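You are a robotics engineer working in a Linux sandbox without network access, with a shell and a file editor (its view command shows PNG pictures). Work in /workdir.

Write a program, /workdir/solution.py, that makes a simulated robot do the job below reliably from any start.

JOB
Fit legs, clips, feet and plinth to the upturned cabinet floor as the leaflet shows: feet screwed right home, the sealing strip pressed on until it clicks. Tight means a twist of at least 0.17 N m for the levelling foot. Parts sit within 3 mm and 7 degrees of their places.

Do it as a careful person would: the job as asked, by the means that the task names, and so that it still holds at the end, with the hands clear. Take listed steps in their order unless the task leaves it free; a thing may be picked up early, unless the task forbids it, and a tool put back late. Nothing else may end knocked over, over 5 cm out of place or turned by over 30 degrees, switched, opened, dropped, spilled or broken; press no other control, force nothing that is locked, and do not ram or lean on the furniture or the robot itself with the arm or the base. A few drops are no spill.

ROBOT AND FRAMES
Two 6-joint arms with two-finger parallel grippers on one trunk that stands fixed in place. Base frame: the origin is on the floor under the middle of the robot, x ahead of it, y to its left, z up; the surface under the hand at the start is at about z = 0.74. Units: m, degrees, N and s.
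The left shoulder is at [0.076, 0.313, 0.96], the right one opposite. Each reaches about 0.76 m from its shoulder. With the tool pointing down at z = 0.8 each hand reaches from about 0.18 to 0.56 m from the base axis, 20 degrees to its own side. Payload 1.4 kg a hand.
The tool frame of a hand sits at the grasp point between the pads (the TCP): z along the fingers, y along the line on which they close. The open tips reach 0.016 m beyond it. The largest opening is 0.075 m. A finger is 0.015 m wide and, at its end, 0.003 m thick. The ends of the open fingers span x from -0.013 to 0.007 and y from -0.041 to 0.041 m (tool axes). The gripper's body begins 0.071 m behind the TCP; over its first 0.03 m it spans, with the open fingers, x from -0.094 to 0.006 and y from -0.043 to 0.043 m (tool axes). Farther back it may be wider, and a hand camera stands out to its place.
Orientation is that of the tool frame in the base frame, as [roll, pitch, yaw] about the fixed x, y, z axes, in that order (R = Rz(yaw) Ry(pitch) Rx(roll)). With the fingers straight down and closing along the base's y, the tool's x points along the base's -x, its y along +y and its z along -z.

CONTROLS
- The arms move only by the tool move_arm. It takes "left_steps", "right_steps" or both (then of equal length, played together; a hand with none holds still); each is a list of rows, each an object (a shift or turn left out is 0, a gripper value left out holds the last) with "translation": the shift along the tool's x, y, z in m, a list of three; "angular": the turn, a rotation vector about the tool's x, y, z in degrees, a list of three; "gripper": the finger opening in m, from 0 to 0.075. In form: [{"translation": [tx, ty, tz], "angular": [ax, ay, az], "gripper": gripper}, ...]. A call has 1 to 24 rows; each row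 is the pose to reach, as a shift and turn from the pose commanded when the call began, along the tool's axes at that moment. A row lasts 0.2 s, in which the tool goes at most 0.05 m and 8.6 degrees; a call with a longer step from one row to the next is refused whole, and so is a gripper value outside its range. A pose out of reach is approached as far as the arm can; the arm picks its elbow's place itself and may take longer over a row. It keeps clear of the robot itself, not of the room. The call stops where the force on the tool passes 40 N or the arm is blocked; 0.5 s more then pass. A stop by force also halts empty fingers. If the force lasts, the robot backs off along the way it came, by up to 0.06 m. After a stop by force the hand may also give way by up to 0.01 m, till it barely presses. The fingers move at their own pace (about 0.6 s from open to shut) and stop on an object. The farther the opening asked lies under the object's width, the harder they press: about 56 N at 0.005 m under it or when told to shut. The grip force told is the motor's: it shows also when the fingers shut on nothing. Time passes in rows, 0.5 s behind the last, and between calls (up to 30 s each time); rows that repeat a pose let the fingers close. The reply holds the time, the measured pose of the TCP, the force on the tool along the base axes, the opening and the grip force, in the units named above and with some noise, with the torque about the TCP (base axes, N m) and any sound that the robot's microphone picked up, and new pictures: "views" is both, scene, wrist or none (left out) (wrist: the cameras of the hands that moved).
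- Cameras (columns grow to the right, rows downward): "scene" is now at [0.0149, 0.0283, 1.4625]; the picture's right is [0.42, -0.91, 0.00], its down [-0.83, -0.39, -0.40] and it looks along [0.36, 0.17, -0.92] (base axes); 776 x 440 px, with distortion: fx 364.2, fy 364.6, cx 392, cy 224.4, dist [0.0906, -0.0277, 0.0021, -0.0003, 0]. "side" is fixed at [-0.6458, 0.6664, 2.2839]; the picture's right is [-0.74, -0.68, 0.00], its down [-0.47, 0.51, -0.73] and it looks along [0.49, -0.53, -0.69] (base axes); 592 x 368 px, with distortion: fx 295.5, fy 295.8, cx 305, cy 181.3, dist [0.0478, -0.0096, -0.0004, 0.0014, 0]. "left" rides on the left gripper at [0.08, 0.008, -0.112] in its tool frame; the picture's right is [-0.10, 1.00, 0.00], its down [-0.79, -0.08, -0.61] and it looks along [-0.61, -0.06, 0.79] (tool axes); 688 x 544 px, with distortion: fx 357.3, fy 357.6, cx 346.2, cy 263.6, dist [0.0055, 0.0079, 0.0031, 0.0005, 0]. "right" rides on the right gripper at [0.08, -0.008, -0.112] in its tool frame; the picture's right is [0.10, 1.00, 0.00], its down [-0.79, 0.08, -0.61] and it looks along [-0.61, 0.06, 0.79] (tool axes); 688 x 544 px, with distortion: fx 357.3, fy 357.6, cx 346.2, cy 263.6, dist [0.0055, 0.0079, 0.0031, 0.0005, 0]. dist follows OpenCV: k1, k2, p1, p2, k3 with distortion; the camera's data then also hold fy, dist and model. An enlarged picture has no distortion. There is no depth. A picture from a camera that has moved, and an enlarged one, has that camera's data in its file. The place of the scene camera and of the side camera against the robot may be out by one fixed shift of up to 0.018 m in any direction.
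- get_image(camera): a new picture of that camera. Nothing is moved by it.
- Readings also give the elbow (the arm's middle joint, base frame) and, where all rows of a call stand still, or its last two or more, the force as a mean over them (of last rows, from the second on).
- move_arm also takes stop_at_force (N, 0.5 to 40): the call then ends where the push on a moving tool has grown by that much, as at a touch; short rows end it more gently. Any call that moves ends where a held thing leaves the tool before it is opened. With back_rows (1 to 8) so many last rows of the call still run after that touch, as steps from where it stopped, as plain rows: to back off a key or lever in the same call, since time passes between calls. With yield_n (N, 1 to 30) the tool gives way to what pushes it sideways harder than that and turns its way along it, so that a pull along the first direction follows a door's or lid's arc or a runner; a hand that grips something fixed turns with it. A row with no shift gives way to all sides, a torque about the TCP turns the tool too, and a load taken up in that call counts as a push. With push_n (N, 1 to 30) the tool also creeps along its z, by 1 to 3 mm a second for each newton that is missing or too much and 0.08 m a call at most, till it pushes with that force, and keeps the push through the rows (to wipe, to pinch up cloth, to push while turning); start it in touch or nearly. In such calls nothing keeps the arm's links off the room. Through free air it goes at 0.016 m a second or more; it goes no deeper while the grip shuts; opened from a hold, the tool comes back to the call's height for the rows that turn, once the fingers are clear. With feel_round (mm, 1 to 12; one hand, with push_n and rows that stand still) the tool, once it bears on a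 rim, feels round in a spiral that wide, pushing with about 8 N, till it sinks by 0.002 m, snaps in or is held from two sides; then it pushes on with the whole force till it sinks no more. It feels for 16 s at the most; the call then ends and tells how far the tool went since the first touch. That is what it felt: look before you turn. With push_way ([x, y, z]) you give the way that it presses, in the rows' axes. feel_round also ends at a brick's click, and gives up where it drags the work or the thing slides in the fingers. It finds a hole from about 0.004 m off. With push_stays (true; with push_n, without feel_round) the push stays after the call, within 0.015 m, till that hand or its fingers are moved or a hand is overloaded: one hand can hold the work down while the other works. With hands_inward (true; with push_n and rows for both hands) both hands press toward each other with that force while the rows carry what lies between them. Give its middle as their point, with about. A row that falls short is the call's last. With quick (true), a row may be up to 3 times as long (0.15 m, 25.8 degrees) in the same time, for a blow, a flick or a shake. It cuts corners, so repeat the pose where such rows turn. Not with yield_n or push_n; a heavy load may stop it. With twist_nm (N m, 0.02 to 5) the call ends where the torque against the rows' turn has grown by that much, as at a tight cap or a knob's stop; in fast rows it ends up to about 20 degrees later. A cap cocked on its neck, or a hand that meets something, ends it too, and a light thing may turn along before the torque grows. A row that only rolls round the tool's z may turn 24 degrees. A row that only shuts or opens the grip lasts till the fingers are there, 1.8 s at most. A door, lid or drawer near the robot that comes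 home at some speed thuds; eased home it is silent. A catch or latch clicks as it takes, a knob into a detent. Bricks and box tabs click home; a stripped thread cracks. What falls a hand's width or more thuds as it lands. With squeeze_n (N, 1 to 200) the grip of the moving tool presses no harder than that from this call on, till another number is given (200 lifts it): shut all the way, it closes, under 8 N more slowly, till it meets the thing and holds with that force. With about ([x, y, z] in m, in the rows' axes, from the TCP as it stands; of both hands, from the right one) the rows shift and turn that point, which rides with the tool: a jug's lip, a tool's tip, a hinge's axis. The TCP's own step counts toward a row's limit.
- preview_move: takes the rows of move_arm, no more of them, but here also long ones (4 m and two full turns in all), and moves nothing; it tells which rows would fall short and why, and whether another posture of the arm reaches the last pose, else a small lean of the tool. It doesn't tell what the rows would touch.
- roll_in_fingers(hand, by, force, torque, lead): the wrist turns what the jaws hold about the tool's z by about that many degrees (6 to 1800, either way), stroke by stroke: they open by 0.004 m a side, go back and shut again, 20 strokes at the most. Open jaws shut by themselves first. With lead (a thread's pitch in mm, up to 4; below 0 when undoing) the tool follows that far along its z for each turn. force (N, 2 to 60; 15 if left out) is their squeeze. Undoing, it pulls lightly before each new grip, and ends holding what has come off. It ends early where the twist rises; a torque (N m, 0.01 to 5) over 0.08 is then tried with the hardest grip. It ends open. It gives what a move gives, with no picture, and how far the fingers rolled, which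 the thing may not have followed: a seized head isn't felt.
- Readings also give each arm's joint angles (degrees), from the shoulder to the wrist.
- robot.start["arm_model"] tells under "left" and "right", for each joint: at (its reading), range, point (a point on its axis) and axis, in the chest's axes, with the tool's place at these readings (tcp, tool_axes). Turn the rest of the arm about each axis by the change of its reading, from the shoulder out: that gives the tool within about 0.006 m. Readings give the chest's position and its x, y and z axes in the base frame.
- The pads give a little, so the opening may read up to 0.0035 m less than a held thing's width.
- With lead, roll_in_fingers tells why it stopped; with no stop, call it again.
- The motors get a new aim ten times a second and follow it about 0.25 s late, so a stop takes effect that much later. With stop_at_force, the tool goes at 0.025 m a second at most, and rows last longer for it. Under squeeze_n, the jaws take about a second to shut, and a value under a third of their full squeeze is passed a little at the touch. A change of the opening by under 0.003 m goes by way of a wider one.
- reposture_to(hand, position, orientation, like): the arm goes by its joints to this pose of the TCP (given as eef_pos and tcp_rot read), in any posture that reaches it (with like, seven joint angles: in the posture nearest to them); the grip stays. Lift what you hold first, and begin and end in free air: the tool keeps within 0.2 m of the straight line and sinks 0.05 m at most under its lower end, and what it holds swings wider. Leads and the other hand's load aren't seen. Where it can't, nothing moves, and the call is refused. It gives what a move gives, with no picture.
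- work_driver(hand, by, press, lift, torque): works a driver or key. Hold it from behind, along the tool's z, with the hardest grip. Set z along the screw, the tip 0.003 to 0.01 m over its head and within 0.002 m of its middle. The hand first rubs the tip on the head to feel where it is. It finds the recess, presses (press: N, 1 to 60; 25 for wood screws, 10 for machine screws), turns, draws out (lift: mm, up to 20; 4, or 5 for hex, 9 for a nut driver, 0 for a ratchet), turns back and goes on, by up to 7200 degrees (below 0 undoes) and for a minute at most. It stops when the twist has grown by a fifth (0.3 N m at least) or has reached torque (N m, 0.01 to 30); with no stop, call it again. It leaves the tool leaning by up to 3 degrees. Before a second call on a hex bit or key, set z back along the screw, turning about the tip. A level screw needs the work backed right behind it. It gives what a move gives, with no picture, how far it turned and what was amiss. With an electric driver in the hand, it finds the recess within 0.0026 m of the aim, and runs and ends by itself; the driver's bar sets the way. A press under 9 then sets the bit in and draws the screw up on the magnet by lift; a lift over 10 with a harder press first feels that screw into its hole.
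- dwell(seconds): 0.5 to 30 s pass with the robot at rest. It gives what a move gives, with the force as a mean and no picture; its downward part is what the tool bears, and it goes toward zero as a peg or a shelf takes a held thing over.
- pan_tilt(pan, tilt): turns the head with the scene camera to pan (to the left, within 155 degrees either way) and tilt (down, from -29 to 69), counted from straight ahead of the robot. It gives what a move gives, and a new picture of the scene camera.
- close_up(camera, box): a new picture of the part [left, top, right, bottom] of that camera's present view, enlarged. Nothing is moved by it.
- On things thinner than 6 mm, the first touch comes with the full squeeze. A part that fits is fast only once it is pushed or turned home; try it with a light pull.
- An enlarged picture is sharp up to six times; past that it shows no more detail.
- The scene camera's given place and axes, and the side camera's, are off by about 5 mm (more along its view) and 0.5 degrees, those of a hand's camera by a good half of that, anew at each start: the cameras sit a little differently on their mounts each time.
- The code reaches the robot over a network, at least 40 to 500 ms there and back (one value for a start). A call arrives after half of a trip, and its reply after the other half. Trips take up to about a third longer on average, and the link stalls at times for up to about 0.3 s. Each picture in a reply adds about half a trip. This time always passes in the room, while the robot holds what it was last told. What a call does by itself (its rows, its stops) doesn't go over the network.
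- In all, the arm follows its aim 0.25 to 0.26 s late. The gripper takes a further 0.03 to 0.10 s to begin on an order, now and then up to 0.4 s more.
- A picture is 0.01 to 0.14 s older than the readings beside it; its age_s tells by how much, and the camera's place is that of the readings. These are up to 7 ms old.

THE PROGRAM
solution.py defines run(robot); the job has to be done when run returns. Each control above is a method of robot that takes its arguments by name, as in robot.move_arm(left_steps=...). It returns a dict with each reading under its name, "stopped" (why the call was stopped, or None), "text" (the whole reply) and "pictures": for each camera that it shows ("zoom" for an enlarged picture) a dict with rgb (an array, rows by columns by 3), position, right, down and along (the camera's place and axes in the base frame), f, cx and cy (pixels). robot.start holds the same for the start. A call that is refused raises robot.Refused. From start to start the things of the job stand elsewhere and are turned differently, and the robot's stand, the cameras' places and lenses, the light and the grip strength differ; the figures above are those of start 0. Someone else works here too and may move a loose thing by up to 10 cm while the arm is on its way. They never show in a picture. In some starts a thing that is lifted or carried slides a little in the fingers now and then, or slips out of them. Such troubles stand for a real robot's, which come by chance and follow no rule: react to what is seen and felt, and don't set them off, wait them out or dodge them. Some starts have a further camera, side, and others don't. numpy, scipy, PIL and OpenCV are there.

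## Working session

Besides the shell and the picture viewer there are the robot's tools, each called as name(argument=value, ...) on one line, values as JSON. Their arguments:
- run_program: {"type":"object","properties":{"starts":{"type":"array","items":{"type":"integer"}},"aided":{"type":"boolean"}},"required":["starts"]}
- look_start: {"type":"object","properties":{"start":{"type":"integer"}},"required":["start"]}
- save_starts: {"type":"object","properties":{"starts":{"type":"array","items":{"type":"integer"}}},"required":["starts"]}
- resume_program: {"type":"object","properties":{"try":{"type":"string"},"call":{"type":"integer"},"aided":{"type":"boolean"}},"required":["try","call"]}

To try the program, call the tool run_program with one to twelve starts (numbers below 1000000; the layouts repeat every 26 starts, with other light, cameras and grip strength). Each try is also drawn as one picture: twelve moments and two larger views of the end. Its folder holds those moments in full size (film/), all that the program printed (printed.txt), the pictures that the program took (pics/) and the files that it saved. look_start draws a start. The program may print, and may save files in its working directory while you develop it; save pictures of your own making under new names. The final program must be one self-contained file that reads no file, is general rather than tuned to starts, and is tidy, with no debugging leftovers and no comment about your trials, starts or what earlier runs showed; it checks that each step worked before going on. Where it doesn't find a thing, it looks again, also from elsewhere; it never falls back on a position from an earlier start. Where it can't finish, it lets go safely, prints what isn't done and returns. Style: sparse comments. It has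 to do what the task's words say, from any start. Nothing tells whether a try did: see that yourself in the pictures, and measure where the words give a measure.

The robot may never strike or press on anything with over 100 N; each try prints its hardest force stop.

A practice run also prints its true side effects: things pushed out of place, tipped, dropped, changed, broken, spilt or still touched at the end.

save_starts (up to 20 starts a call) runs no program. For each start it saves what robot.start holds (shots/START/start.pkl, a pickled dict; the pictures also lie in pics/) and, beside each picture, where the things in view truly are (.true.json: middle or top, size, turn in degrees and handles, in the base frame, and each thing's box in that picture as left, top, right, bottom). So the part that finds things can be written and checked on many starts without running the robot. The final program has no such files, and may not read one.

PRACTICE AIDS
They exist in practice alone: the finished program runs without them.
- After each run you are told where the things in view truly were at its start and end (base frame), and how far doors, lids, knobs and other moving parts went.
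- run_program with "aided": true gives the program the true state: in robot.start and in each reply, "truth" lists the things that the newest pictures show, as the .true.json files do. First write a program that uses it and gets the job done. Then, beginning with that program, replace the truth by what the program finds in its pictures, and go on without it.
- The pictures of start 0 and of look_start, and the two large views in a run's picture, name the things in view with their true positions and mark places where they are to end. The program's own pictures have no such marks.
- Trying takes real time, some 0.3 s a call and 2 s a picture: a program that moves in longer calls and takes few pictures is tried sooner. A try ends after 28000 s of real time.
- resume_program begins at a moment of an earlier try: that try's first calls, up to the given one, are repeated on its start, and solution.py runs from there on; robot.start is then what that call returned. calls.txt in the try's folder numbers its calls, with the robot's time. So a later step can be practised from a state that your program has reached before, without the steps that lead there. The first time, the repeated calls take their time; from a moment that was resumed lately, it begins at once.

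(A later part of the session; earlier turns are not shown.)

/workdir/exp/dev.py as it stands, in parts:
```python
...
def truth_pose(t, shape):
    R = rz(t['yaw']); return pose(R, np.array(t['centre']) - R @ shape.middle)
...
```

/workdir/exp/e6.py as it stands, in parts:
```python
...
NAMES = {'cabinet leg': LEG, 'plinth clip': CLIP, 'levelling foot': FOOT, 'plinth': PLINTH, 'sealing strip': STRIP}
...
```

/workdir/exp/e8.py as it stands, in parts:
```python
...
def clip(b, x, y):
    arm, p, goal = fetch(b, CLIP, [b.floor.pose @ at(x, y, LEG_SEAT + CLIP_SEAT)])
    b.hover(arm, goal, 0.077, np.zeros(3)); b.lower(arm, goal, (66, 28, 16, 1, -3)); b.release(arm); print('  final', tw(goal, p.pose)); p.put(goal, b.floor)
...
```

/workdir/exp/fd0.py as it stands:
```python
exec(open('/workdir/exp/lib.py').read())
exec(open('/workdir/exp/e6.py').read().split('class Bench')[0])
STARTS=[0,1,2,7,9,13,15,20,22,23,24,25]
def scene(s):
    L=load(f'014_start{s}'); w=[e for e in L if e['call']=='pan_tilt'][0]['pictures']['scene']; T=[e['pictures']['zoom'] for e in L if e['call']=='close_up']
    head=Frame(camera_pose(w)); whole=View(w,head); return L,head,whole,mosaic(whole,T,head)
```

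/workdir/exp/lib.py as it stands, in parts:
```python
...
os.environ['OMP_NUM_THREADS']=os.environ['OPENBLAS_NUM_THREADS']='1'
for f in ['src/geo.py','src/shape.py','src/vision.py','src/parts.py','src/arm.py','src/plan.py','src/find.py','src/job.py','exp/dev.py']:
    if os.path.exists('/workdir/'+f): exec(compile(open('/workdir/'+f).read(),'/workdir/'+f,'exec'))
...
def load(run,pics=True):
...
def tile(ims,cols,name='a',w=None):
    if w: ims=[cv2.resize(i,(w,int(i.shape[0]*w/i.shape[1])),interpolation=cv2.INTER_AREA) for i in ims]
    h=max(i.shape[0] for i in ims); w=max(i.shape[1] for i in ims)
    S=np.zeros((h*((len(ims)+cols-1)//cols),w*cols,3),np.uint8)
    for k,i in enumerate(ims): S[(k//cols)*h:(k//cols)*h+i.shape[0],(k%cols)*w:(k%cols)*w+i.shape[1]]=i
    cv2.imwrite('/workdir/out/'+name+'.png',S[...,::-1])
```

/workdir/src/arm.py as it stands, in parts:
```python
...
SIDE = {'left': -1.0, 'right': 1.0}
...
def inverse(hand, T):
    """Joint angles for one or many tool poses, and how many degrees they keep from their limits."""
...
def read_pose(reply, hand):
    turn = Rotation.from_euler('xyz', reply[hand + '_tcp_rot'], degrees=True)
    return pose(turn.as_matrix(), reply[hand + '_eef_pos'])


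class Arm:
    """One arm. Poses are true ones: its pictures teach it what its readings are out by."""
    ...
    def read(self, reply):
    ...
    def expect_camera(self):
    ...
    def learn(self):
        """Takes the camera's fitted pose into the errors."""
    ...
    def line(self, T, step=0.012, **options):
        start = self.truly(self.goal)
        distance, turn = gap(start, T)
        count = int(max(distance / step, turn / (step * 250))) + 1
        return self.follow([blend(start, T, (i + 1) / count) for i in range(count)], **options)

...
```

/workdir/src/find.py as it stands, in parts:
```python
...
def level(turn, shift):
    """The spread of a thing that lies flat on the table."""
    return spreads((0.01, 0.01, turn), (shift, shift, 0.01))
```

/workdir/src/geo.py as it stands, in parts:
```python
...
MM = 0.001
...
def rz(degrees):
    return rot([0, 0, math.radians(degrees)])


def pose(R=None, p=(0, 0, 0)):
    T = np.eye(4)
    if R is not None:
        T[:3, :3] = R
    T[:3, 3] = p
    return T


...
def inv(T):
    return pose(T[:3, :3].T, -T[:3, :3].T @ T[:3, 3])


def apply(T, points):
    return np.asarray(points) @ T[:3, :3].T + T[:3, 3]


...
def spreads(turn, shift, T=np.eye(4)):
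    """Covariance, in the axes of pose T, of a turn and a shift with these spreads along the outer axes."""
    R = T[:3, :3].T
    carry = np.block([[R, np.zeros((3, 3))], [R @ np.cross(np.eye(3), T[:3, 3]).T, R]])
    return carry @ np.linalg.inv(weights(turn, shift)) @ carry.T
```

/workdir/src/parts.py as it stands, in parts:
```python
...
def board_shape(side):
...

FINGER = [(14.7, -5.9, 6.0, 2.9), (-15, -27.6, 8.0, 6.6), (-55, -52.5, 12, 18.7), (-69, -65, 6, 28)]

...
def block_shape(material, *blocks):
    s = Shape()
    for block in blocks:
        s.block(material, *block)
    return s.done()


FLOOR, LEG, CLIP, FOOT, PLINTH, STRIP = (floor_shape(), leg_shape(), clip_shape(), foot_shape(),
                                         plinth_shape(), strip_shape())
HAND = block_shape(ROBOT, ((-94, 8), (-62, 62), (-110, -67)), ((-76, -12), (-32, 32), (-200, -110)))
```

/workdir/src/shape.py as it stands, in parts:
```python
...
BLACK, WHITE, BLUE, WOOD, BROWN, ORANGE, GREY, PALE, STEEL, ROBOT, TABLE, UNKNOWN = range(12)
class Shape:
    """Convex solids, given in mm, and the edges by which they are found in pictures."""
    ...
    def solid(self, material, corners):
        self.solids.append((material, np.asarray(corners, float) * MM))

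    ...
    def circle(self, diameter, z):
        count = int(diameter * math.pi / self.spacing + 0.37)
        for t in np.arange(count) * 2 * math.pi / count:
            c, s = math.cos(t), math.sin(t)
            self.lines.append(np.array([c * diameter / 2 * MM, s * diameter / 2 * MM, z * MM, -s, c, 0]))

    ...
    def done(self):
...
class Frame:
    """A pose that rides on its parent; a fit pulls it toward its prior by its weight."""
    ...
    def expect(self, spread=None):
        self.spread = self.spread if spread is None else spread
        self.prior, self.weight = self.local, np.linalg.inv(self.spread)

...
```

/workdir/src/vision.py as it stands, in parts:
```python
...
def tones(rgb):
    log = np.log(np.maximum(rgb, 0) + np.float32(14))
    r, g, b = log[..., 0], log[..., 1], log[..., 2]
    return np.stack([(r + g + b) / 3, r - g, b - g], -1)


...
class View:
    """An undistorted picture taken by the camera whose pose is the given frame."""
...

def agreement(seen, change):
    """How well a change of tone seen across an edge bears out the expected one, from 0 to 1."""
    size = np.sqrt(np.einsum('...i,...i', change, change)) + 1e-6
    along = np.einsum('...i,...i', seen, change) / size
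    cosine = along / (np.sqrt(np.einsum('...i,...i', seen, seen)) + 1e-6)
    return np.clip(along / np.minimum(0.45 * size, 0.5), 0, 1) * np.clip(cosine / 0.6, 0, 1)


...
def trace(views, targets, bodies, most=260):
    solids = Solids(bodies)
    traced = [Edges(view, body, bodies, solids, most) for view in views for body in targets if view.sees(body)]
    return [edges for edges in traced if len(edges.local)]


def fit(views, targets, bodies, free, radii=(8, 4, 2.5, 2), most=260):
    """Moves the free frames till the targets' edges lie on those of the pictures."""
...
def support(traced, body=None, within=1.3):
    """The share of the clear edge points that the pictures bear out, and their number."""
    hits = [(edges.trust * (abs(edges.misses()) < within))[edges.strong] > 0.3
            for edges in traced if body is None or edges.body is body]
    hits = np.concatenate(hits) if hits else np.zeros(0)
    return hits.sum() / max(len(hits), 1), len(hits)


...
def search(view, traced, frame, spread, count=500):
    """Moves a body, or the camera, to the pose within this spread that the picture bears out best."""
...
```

View /workdir/out/a.png

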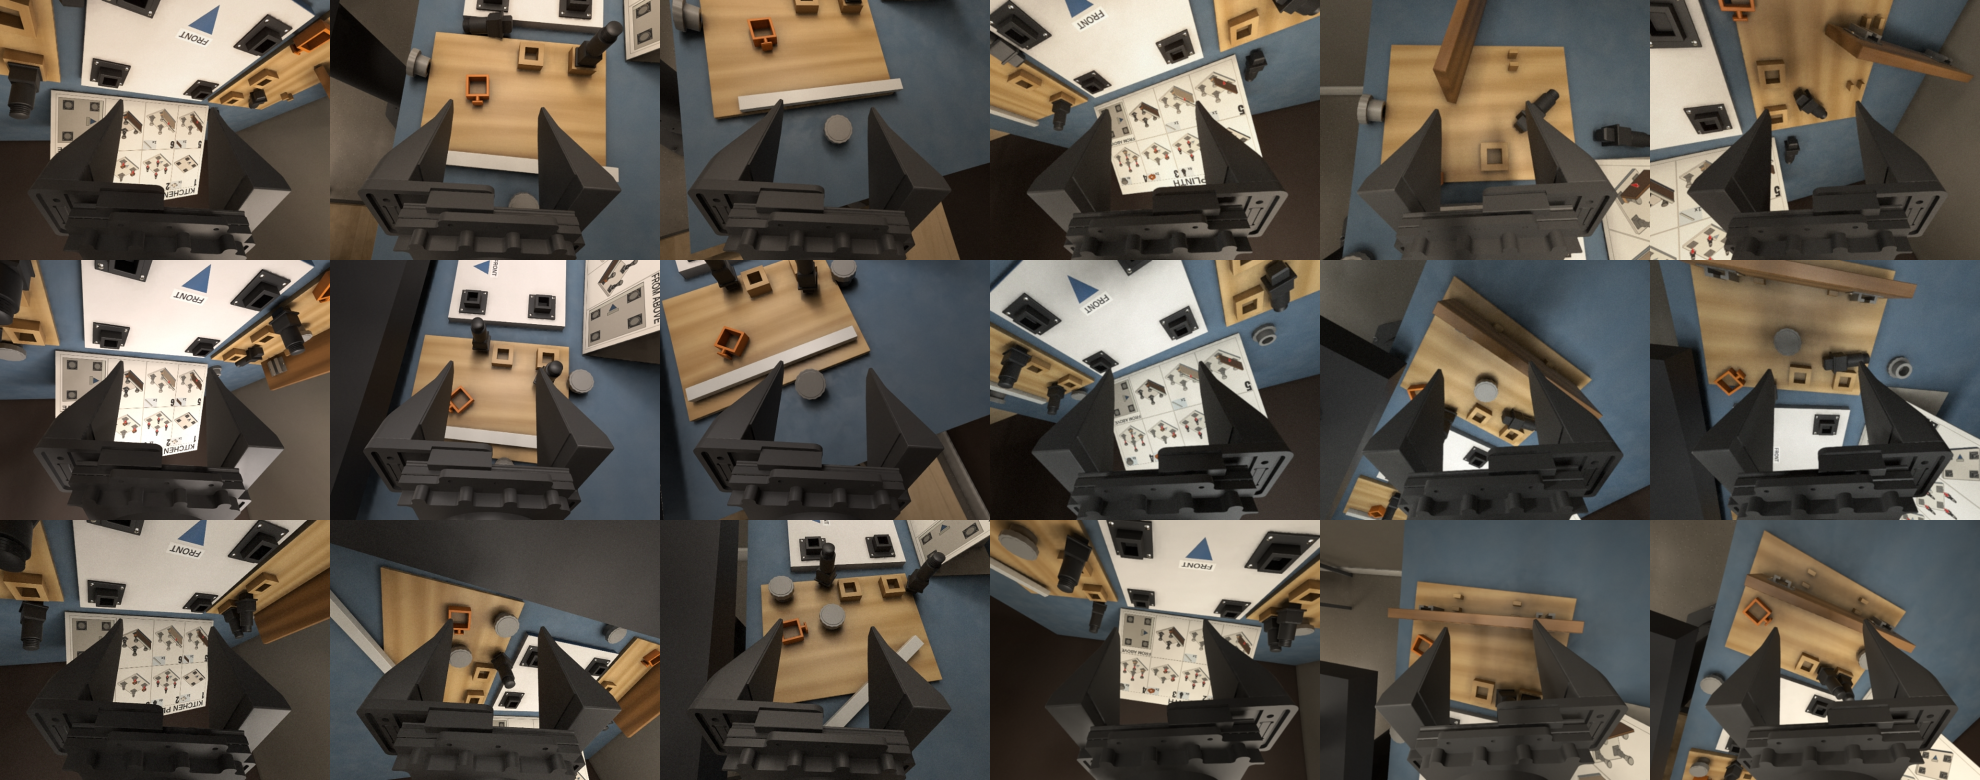

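```bash
cd /workdir && python3 - <<'E'
import re
p='src/vision.py'; s=open(p).read()
s=s.replace('''def agreement(seen, change):''','''def render(view, bodies, stride, box=None):
    """Inverse depth and material of the bodies at every stride-th pixel of a box of the view."""
    low, high = (np.zeros(2, int), (view.size - 1) // stride + 1) if box is None else box
    u, v = (((np.arange(low[i], high[i]) * stride - view.c[i]) / view.f[i]).astype(np.float32) for i in (0, 1))
    near, label = np.zeros((len(v), len(u)), np.float32), np.full((len(v), len(u)), UNKNOWN, np.uint8)
    to_camera = inv(view.frame.pose)
    for body in bodies:
        T = to_camera @ body.pose
        for planes, (material, corners) in zip(body.shape.planes @ inv(T), body.shape.solids):
            q = apply(T, corners)
            if q[:, 2].max() < 0.01:
                continue
            spots = (q[:, :2] / np.maximum(q[:, 2:], 1e-4) * view.f + view.c) / stride - low
            (a, b), (c, d) = np.clip([spots.min(0), spots.max(0) + 1], 0, high - low).astype(int)
            planes = planes[planes[:, :3].any(1)]
            front = planes[:, 3] > 0
            if a < c and b < d and front.any():
                k = (-planes[:, :3] / (planes[:, 3:] + 1e-12)).astype(np.float32)[:, :, None, None]
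                w = (k[:, 0] * u[a:c] + k[:, 2]) + k[:, 1] * v[b:d, None]
                enter = w[front].min(0)
                hit = enter > np.maximum(w[~front].max(0, initial=0), near[b:d, a:c])
                near[b:d, a:c][hit], label[b:d, a:c][hit] = enter[hit], material
    return near, label


def agreement(seen, change):''')
open(p,'w').write(s)
p='src/parts.py'; s=open(p).read()
s+='''SLAB = block_shape(ROBOT, ((-150, 150), (-420, 420), (740, 895)))
TABLE_TOP = block_shape(TABLE, ((0, 820), (-1240, 0), (-30, 0)))
WALL = block_shape(UNKNOWN, ((-400, 1200), (0, 100), (-740, 600)), ((-400, 1200), (-1460, -1360), (-740, 600)))
'''
s=s.replace('''FINGER = [''','''def leaflet_shape():
    s = Shape(8)
    sheet = [(-210, 0, 0), (210, 0, 0), (210, 151, 262), (-210, 151, 262)]
    s.solid(WHITE, sheet + [(x, y + 3, z) for x, y, z in sheet])
    s.solid(UNKNOWN, [(x, y, z) for x in (-190, 190) for y, z in ((6, 0), (140, 232), (193, 0))])
    for i in range(4):
        s.line(sheet[i - 1], sheet[i])
    return s.done()


FINGER = [''')
s=s.replace("HAND = block","LEAFLET = leaflet_shape()\nHAND = block")
open(p,'w').write(s)
E
grep -h -i leaflet -r shots/*/pics/*.true.json -l | head -3; python3 - <<'E'
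import json,glob
names=set()
for f in glob.glob('/workdir/shots/[0-3]/pics/*.true.json'):
    for t in json.load(open(f))['things']:
        if t['name'] not in ('cabinet leg','plinth clip','levelling foot','plinth','sealing strip','parts board','cabinet floor'): print(f[14:],{k:v for k,v in t.items() if k!='box'})
E
cat > exp/tn1.py <<'E'
exec(open('/workdir/exp/fd0.py').read())
cal=pickle.load(open('/workdir/out/cal.pkl','rb'))
BAD={(0,'right'),(9,'right'),(13,'right'),(22,'right')}
class R: pass
data={}; ims=[]
for s in STARTS:
    L,head,whole,v=scene(s); head.local=cal[s]['head']; T={}
    for e in L:
        for t in e.get('truth',[]): T.setdefault((t['name'],tuple(np.round(t['centre'],2))),t)
    T=list(T.values()); floor=Frame(cal[s]['floor'],None,FLOOR); x0,y0=floor.pose[:2,3]
    anchors=[floor]+[Frame(truth_pose(t,sh),None,sh) for t in T if t['name']=='parts board' for sh in [board_shape(1 if t['centre'][1]>y0 else -1)]]
    for a in anchors: a.expect(level(.3,.5))
    parts=[Frame(truth_pose(t,NAMES[t['name']]),None,NAMES[t['name']]) for t in T if t['name'] in NAMES and t['tilt']<2]
    other=[Frame(pose(rz(t['yaw']),t['centre']),None,block_shape(UNKNOWN,((-a,a),(-b,b),(-20,25)))) for t in T if t['name'] in NAMES and t['tilt']>=2 for a,b in [(165,60) if t['size'][0]>.2 else (55,55)]]
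    fixed=[Frame(pose(None,[x0-.21,y0+.58,.74]),None,TABLE_TOP),Frame(np.eye(4),None,SLAB),Frame(np.eye(4),None,block_shape(UNKNOWN,((x0/MM+165,x0/MM+600),(y0/MM-330,y0/MM+270),(740,1010))))]
    r=R(); r.start=L[0]; arms={h:Arm(r,h) for h in SIDE}; views=[('scene',v,[Frame(np.eye(4),None,block_shape(ROBOT,((-100,110),(200,400),(890,1200))))])]
    for e in L[1:]:
        for h,a in arms.items():
            if 'left_eef_pos' in e: a.sent=inverse(h,read_pose(e,h))[0]; a.read(e)
            if h in e['pictures'] and (s,h) not in BAD:
                a.expect_camera(); w=View(e['pictures'][h],a.camera); bodies=fixed+anchors+parts+a.bodies
                search(w,trace([w],anchors,bodies),a.camera,3*a.camera.spread+spreads(.5,2)); tr=fit([w],anchors,bodies,[a.camera],(5,3,2),400)
                if support(tr)[0]>.6:
                    w.frame=Frame(a.camera.pose); a.learn(); views.append((h,w,[Frame(b.pose,None,b.shape) for b in a.bodies]))
    for name,w,extra in views:
        t0=time.time(); near,lab=render(w,fixed+anchors+parts+other+extra,2); dt=time.time()-t0
        tone=tones(w.smooth)[::2,::2]; rob=cv2.dilate((lab==ROBOT).astype(np.uint8),np.ones((21,21)))>0; D={}
        for m in (BLACK,WHITE,BLUE,WOOD,BROWN,ORANGE,GREY,PALE,STEEL,TABLE):
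            k=(cv2.erode((lab==m).astype(np.uint8),np.ones((2,2) if m==ORANGE else (3,3)))>0)&~rob
            if k.sum()>30: D[m]=tone[k][np.random.permutation(k.sum())[:1500]]
        data.setdefault(s,[]).append((name,D))
        if s in(1,7) and len(ims)<6 and (name!='scene') and len(data[s])%2==0:
            im=(255*(w.rgb[::2,::2]/255.)**.6).astype(np.uint8); im[(lab!=np.roll(lab,1,0))|(lab!=np.roll(lab,1,1))]=(255,0,0); ims.append(im)
    print(s,len(views),dt)
pickle.dump(data,open('/workdir/out/tones.pkl','wb')); tile(ims,3,w=600)
E
python3 exp/tn1.py
```

```text
shots/20/pics/000_left.true.json
shots/20/pics/000_right.true.json
shots/20/pics/000_scene.true.json
0 4 0.006006717681884766
1 7 0.0048067569732666016
2 7 0.005590200424194336
7 7 0.006828784942626953
9 4 0.006799221038818359
13 4 0.005583047866821289
15 7 0.0052793025970458984
20 7 0.0072934627532958984
22 4 0.007135152816772461
23 7 0.00673985481262207
24 7 0.00649571418762207
25 6 0.006014823913574219
```

View /workdir/out/a.png

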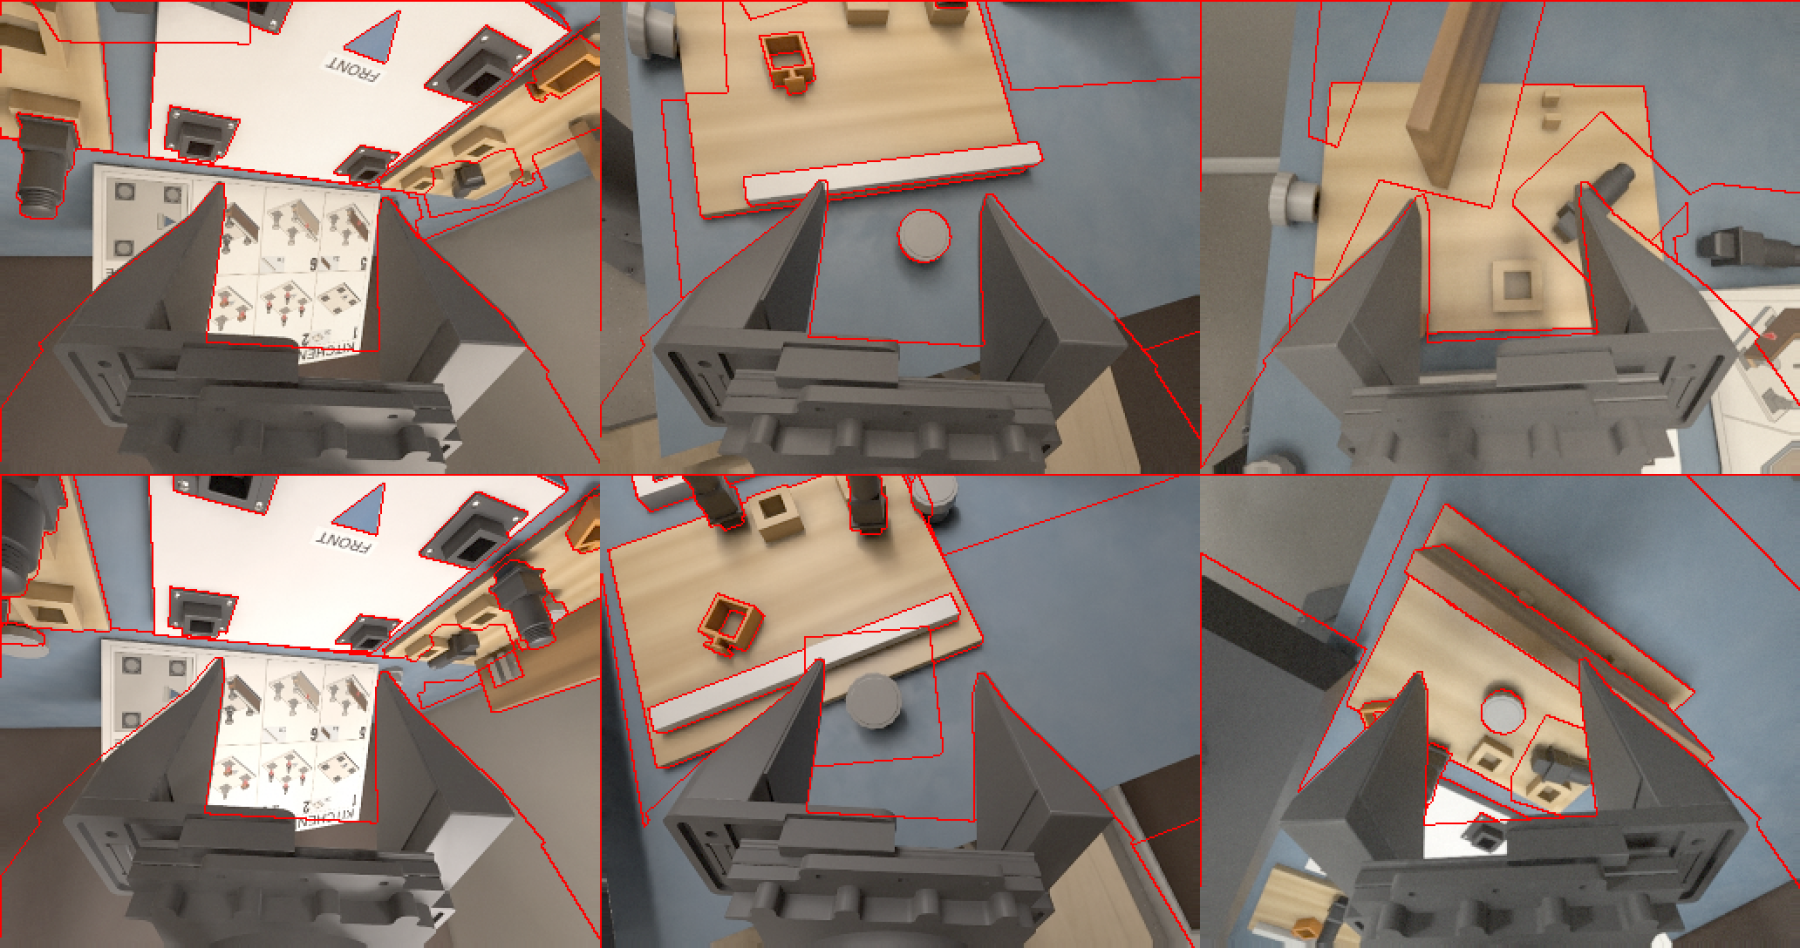

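```bash
cd /workdir && cat > exp/tn2.py <<'E'
exec(open('/workdir/exp/lib.py').read())
data=pickle.load(open('/workdir/out/tones.pkl','rb')); V=[D for s in data for n,D in data[s]]; N='BLACK WHITE BLUE WOOD BROWN ORANGE GREY PALE STEEL ROBOT TABLE'.split()
mu={m:np.median(np.concatenate([D[m] for D in V if m in D]),0) for m in range(11) if m!=ROBOT}
for it in range(4):
    off=[np.mean([np.median(D[m],0)-mu[m] for m in (WOOD,TABLE) if m in D],0) for D in V]
    mu={m:np.median(np.concatenate([D[m]-o for D,o in zip(V,off) if m in D]),0) for m in mu}
print('offsets sd',np.std(off,0),'range',np.min(off,0),np.max(off,0))
w=mu[GREY].copy(); w[0]=mu[WHITE][0]; print('white',w)
P=np.full((2,620,900,3),255,np.uint8); col={BLACK:(0,0,0),WHITE:(200,200,0),BLUE:(0,200,255),WOOD:(220,170,80),BROWN:(140,60,20),ORANGE:(255,0,0),GREY:(0,180,0),PALE:(255,0,255),STEEL:(150,150,150),TABLE:(0,0,255)}
for m in mu:
    X=np.concatenate([D[m]-o-w for D,o in zip(V,off) if m in D]); med=np.median(X,0); C=np.cov(X.T)
    for it in range(5):
        d=np.einsum('ni,ij,nj->n',X-med,np.linalg.inv(C),X-med); k=d<12; C=np.cov(X[k].T)*1.05; med=X[k].mean(0)
    sl=C[0,1:]/C[0,0]; Rr=C[1:,1:]-np.outer(sl,sl)*C[0,0]
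    print(N[m].ljust(7),med,'sd',np.sqrt(C[0,0]).round(2),'slope',sl,'res',np.sqrt(np.diag(Rr)).round(3),'corr %.2f'%(Rr[0,1]/np.sqrt(Rr[0,0]*Rr[1,1])),'pct',np.percentile(X[:,0],[2,10,90,98]),'in %.2f'%k.mean())
    for x in X[np.random.permutation(len(X))[:2500]]:
        cv2.circle(P[0],(int(350+500*(x[1]-x[2])/2),int(100-200*x[0])),1,col[m],-1); cv2.circle(P[1],(int(350+600*x[1]),int(220-450*x[2])),1,col[m],-1)
tile(list(P),2)
E
python3 exp/tn2.py
```

```text
offsets sd [0.13 0.02 0.04] range [-0.33 -0.05 -0.07] [0.31 0.05 0.09]
white [ 5.53  0.06 -0.09]
BLACK   [-1.37  0.01  0.  ] sd 0.42 slope [-0.05  0.07] res [0.03 0.05] corr -0.80 pct [-2.44 -2.04 -0.89 -0.63] in 0.90
WHITE   [ 0.02 -0.04  0.05] sd 0.12 slope [-0.02  0.03] res [0.03 0.04] corr -0.75 pct [-1.2  -0.2   0.15  0.24] in 0.95
BLUE    [-0.95 -0.25  0.29] sd 0.51 slope [-0.01  0.01] res [0.04 0.03] corr -0.76 pct [-1.82 -1.68 -0.49 -0.42] in 0.97
WOOD    [-0.5   0.15 -0.28] sd 0.15 slope [-0.07  0.03] res [0.02 0.04] corr -0.77 pct [-1.48 -0.97 -0.34 -0.24] in 0.86
BROWN   [-0.95  0.25 -0.33] sd 0.26 slope [-0.11  0.19] res [0.04 0.07] corr -0.92 pct [-1.63 -1.36 -0.62 -0.51] in 0.93
ORANGE  [-1.16  0.47 -0.6 ] sd 0.47 slope [-0.16  0.18] res [0.06 0.13] corr -0.76 pct [-2.01 -1.79 -0.57 -0.44] in 0.95
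GREY    [-0.48 -0.    0.  ] sd 0.16 slope [-0.02  0.04] res [0.01 0.01] corr -0.46 pct [-1.54 -1.11 -0.3  -0.2 ] in 0.82
PALE    [-0.16 -0.01  0.01] sd 0.06 slope [-0.02  0.08] res [0.01 0.01] corr -0.59 pct [-0.7  -0.44 -0.1  -0.06] in 0.82
STEEL   [-1.06  0.05 -0.06] sd 0.32 slope [-0.03  0.04] res [0.03 0.04] corr -0.83 pct [-1.83 -1.54 -0.7  -0.55] in 0.96
TABLE   [-0.81 -0.17  0.15] sd 0.15 slope [-0.01  0.01] res [0.01 0.02] corr -0.52 pct [-1.44 -1.03 -0.64 -0.52] in 0.94
```

View /workdir/out/a.png

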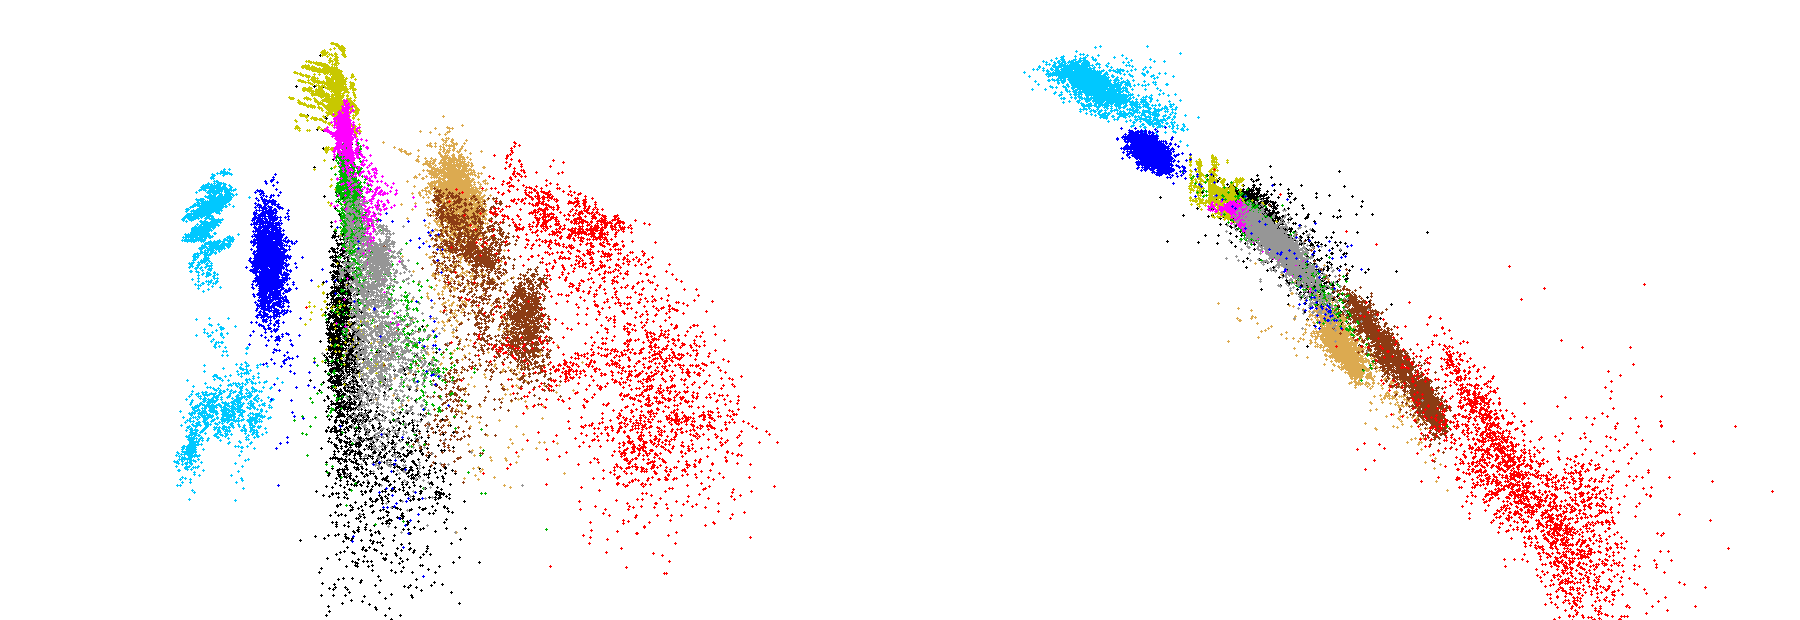

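```bash
cd /workdir && cat >> exp/tn2.py <<'E'
A=np.array([[1,0,0],[0,.5,-.5],[0,.77,.64]]).T
for m in mu:
    X=np.concatenate([D[m]-o-w for D,o in zip(V,off) if m in D])@A
    c=np.array([np.median(X[X[:,0]>np.median(X[:,0])],0),np.median(X[X[:,0]<np.percentile(X[:,0],15)],0)]); sd=np.tile(X.std(0),(2,1)); pi=np.array([.7,.3])
    for it in range(40):
        d=(((X[:,None]-c)/sd)**2).sum(-1); l=np.log(pi)-np.log(sd).sum(1)-5.5*np.log1p(d/8); r=np.exp(l-l.max(1,keepdims=True)); r/=r.sum(1,keepdims=True); u=r*11/(8+d)
        c=(u.T@X)/u.sum(0)[:,None]; sd=np.sqrt(np.einsum('nk,nkd->kd',u,(X[:,None]-c)**2)/r.sum(0)[:,None]); pi=r.mean(0)
    print(N[m].ljust(7),pi,c.round(3).tolist(),sd.round(3).tolist())
E
python3 exp/tn2.py | tail -10
```

```text
BLACK   [0.66 0.34] [[-1.189, -0.014, 0.013], [-1.861, 0.071, 0.005]] [[0.289, 0.017, 0.013], [0.265, 0.06, 0.033]]
WHITE   [0.95 0.05] [[0.019, -0.04, 0.004], [-1.131, -0.002, 0.001]] [[0.107, 0.028, 0.014], [0.211, 0.036, 0.012]]
BLUE    [0.63 0.37] [[-0.59, -0.281, -0.01], [-1.593, -0.262, 0.002]] [[0.108, 0.019, 0.013], [0.134, 0.047, 0.03]]
WOOD    [0.81 0.19] [[-0.475, 0.215, -0.064], [-1.01, 0.228, -0.048]] [[0.11, 0.024, 0.014], [0.307, 0.063, 0.021]]
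BROWN   [0.59 0.41] [[-0.855, 0.24, -0.003], [-1.117, 0.351, -0.036]] [[0.277, 0.037, 0.015], [0.136, 0.022, 0.015]]
ORANGE  [0.36 0.64] [[-0.652, 0.436, -0.02], [-1.47, 0.588, -0.024]] [[0.135, 0.068, 0.044], [0.271, 0.094, 0.062]]
GREY    [0.83 0.17] [[-0.472, -0.002, -0.0], [-1.158, 0.08, -0.005]] [[0.139, 0.01, 0.008], [0.249, 0.067, 0.015]]
PALE    [0.85 0.15] [[-0.153, -0.013, -0.005], [-0.513, 0.033, -0.003]] [[0.047, 0.008, 0.006], [0.155, 0.022, 0.009]]
STEEL   [0.53 0.47] [[-0.833, 0.043, 0.003], [-1.333, 0.065, -0.002]] [[0.147, 0.025, 0.011], [0.22, 0.04, 0.017]]
TABLE   [0.97 0.03] [[-0.818, -0.161, -0.031], [-1.407, 0.101, 0.001]] [[0.135, 0.015, 0.012], [0.524, 0.068, 0.04]]
```

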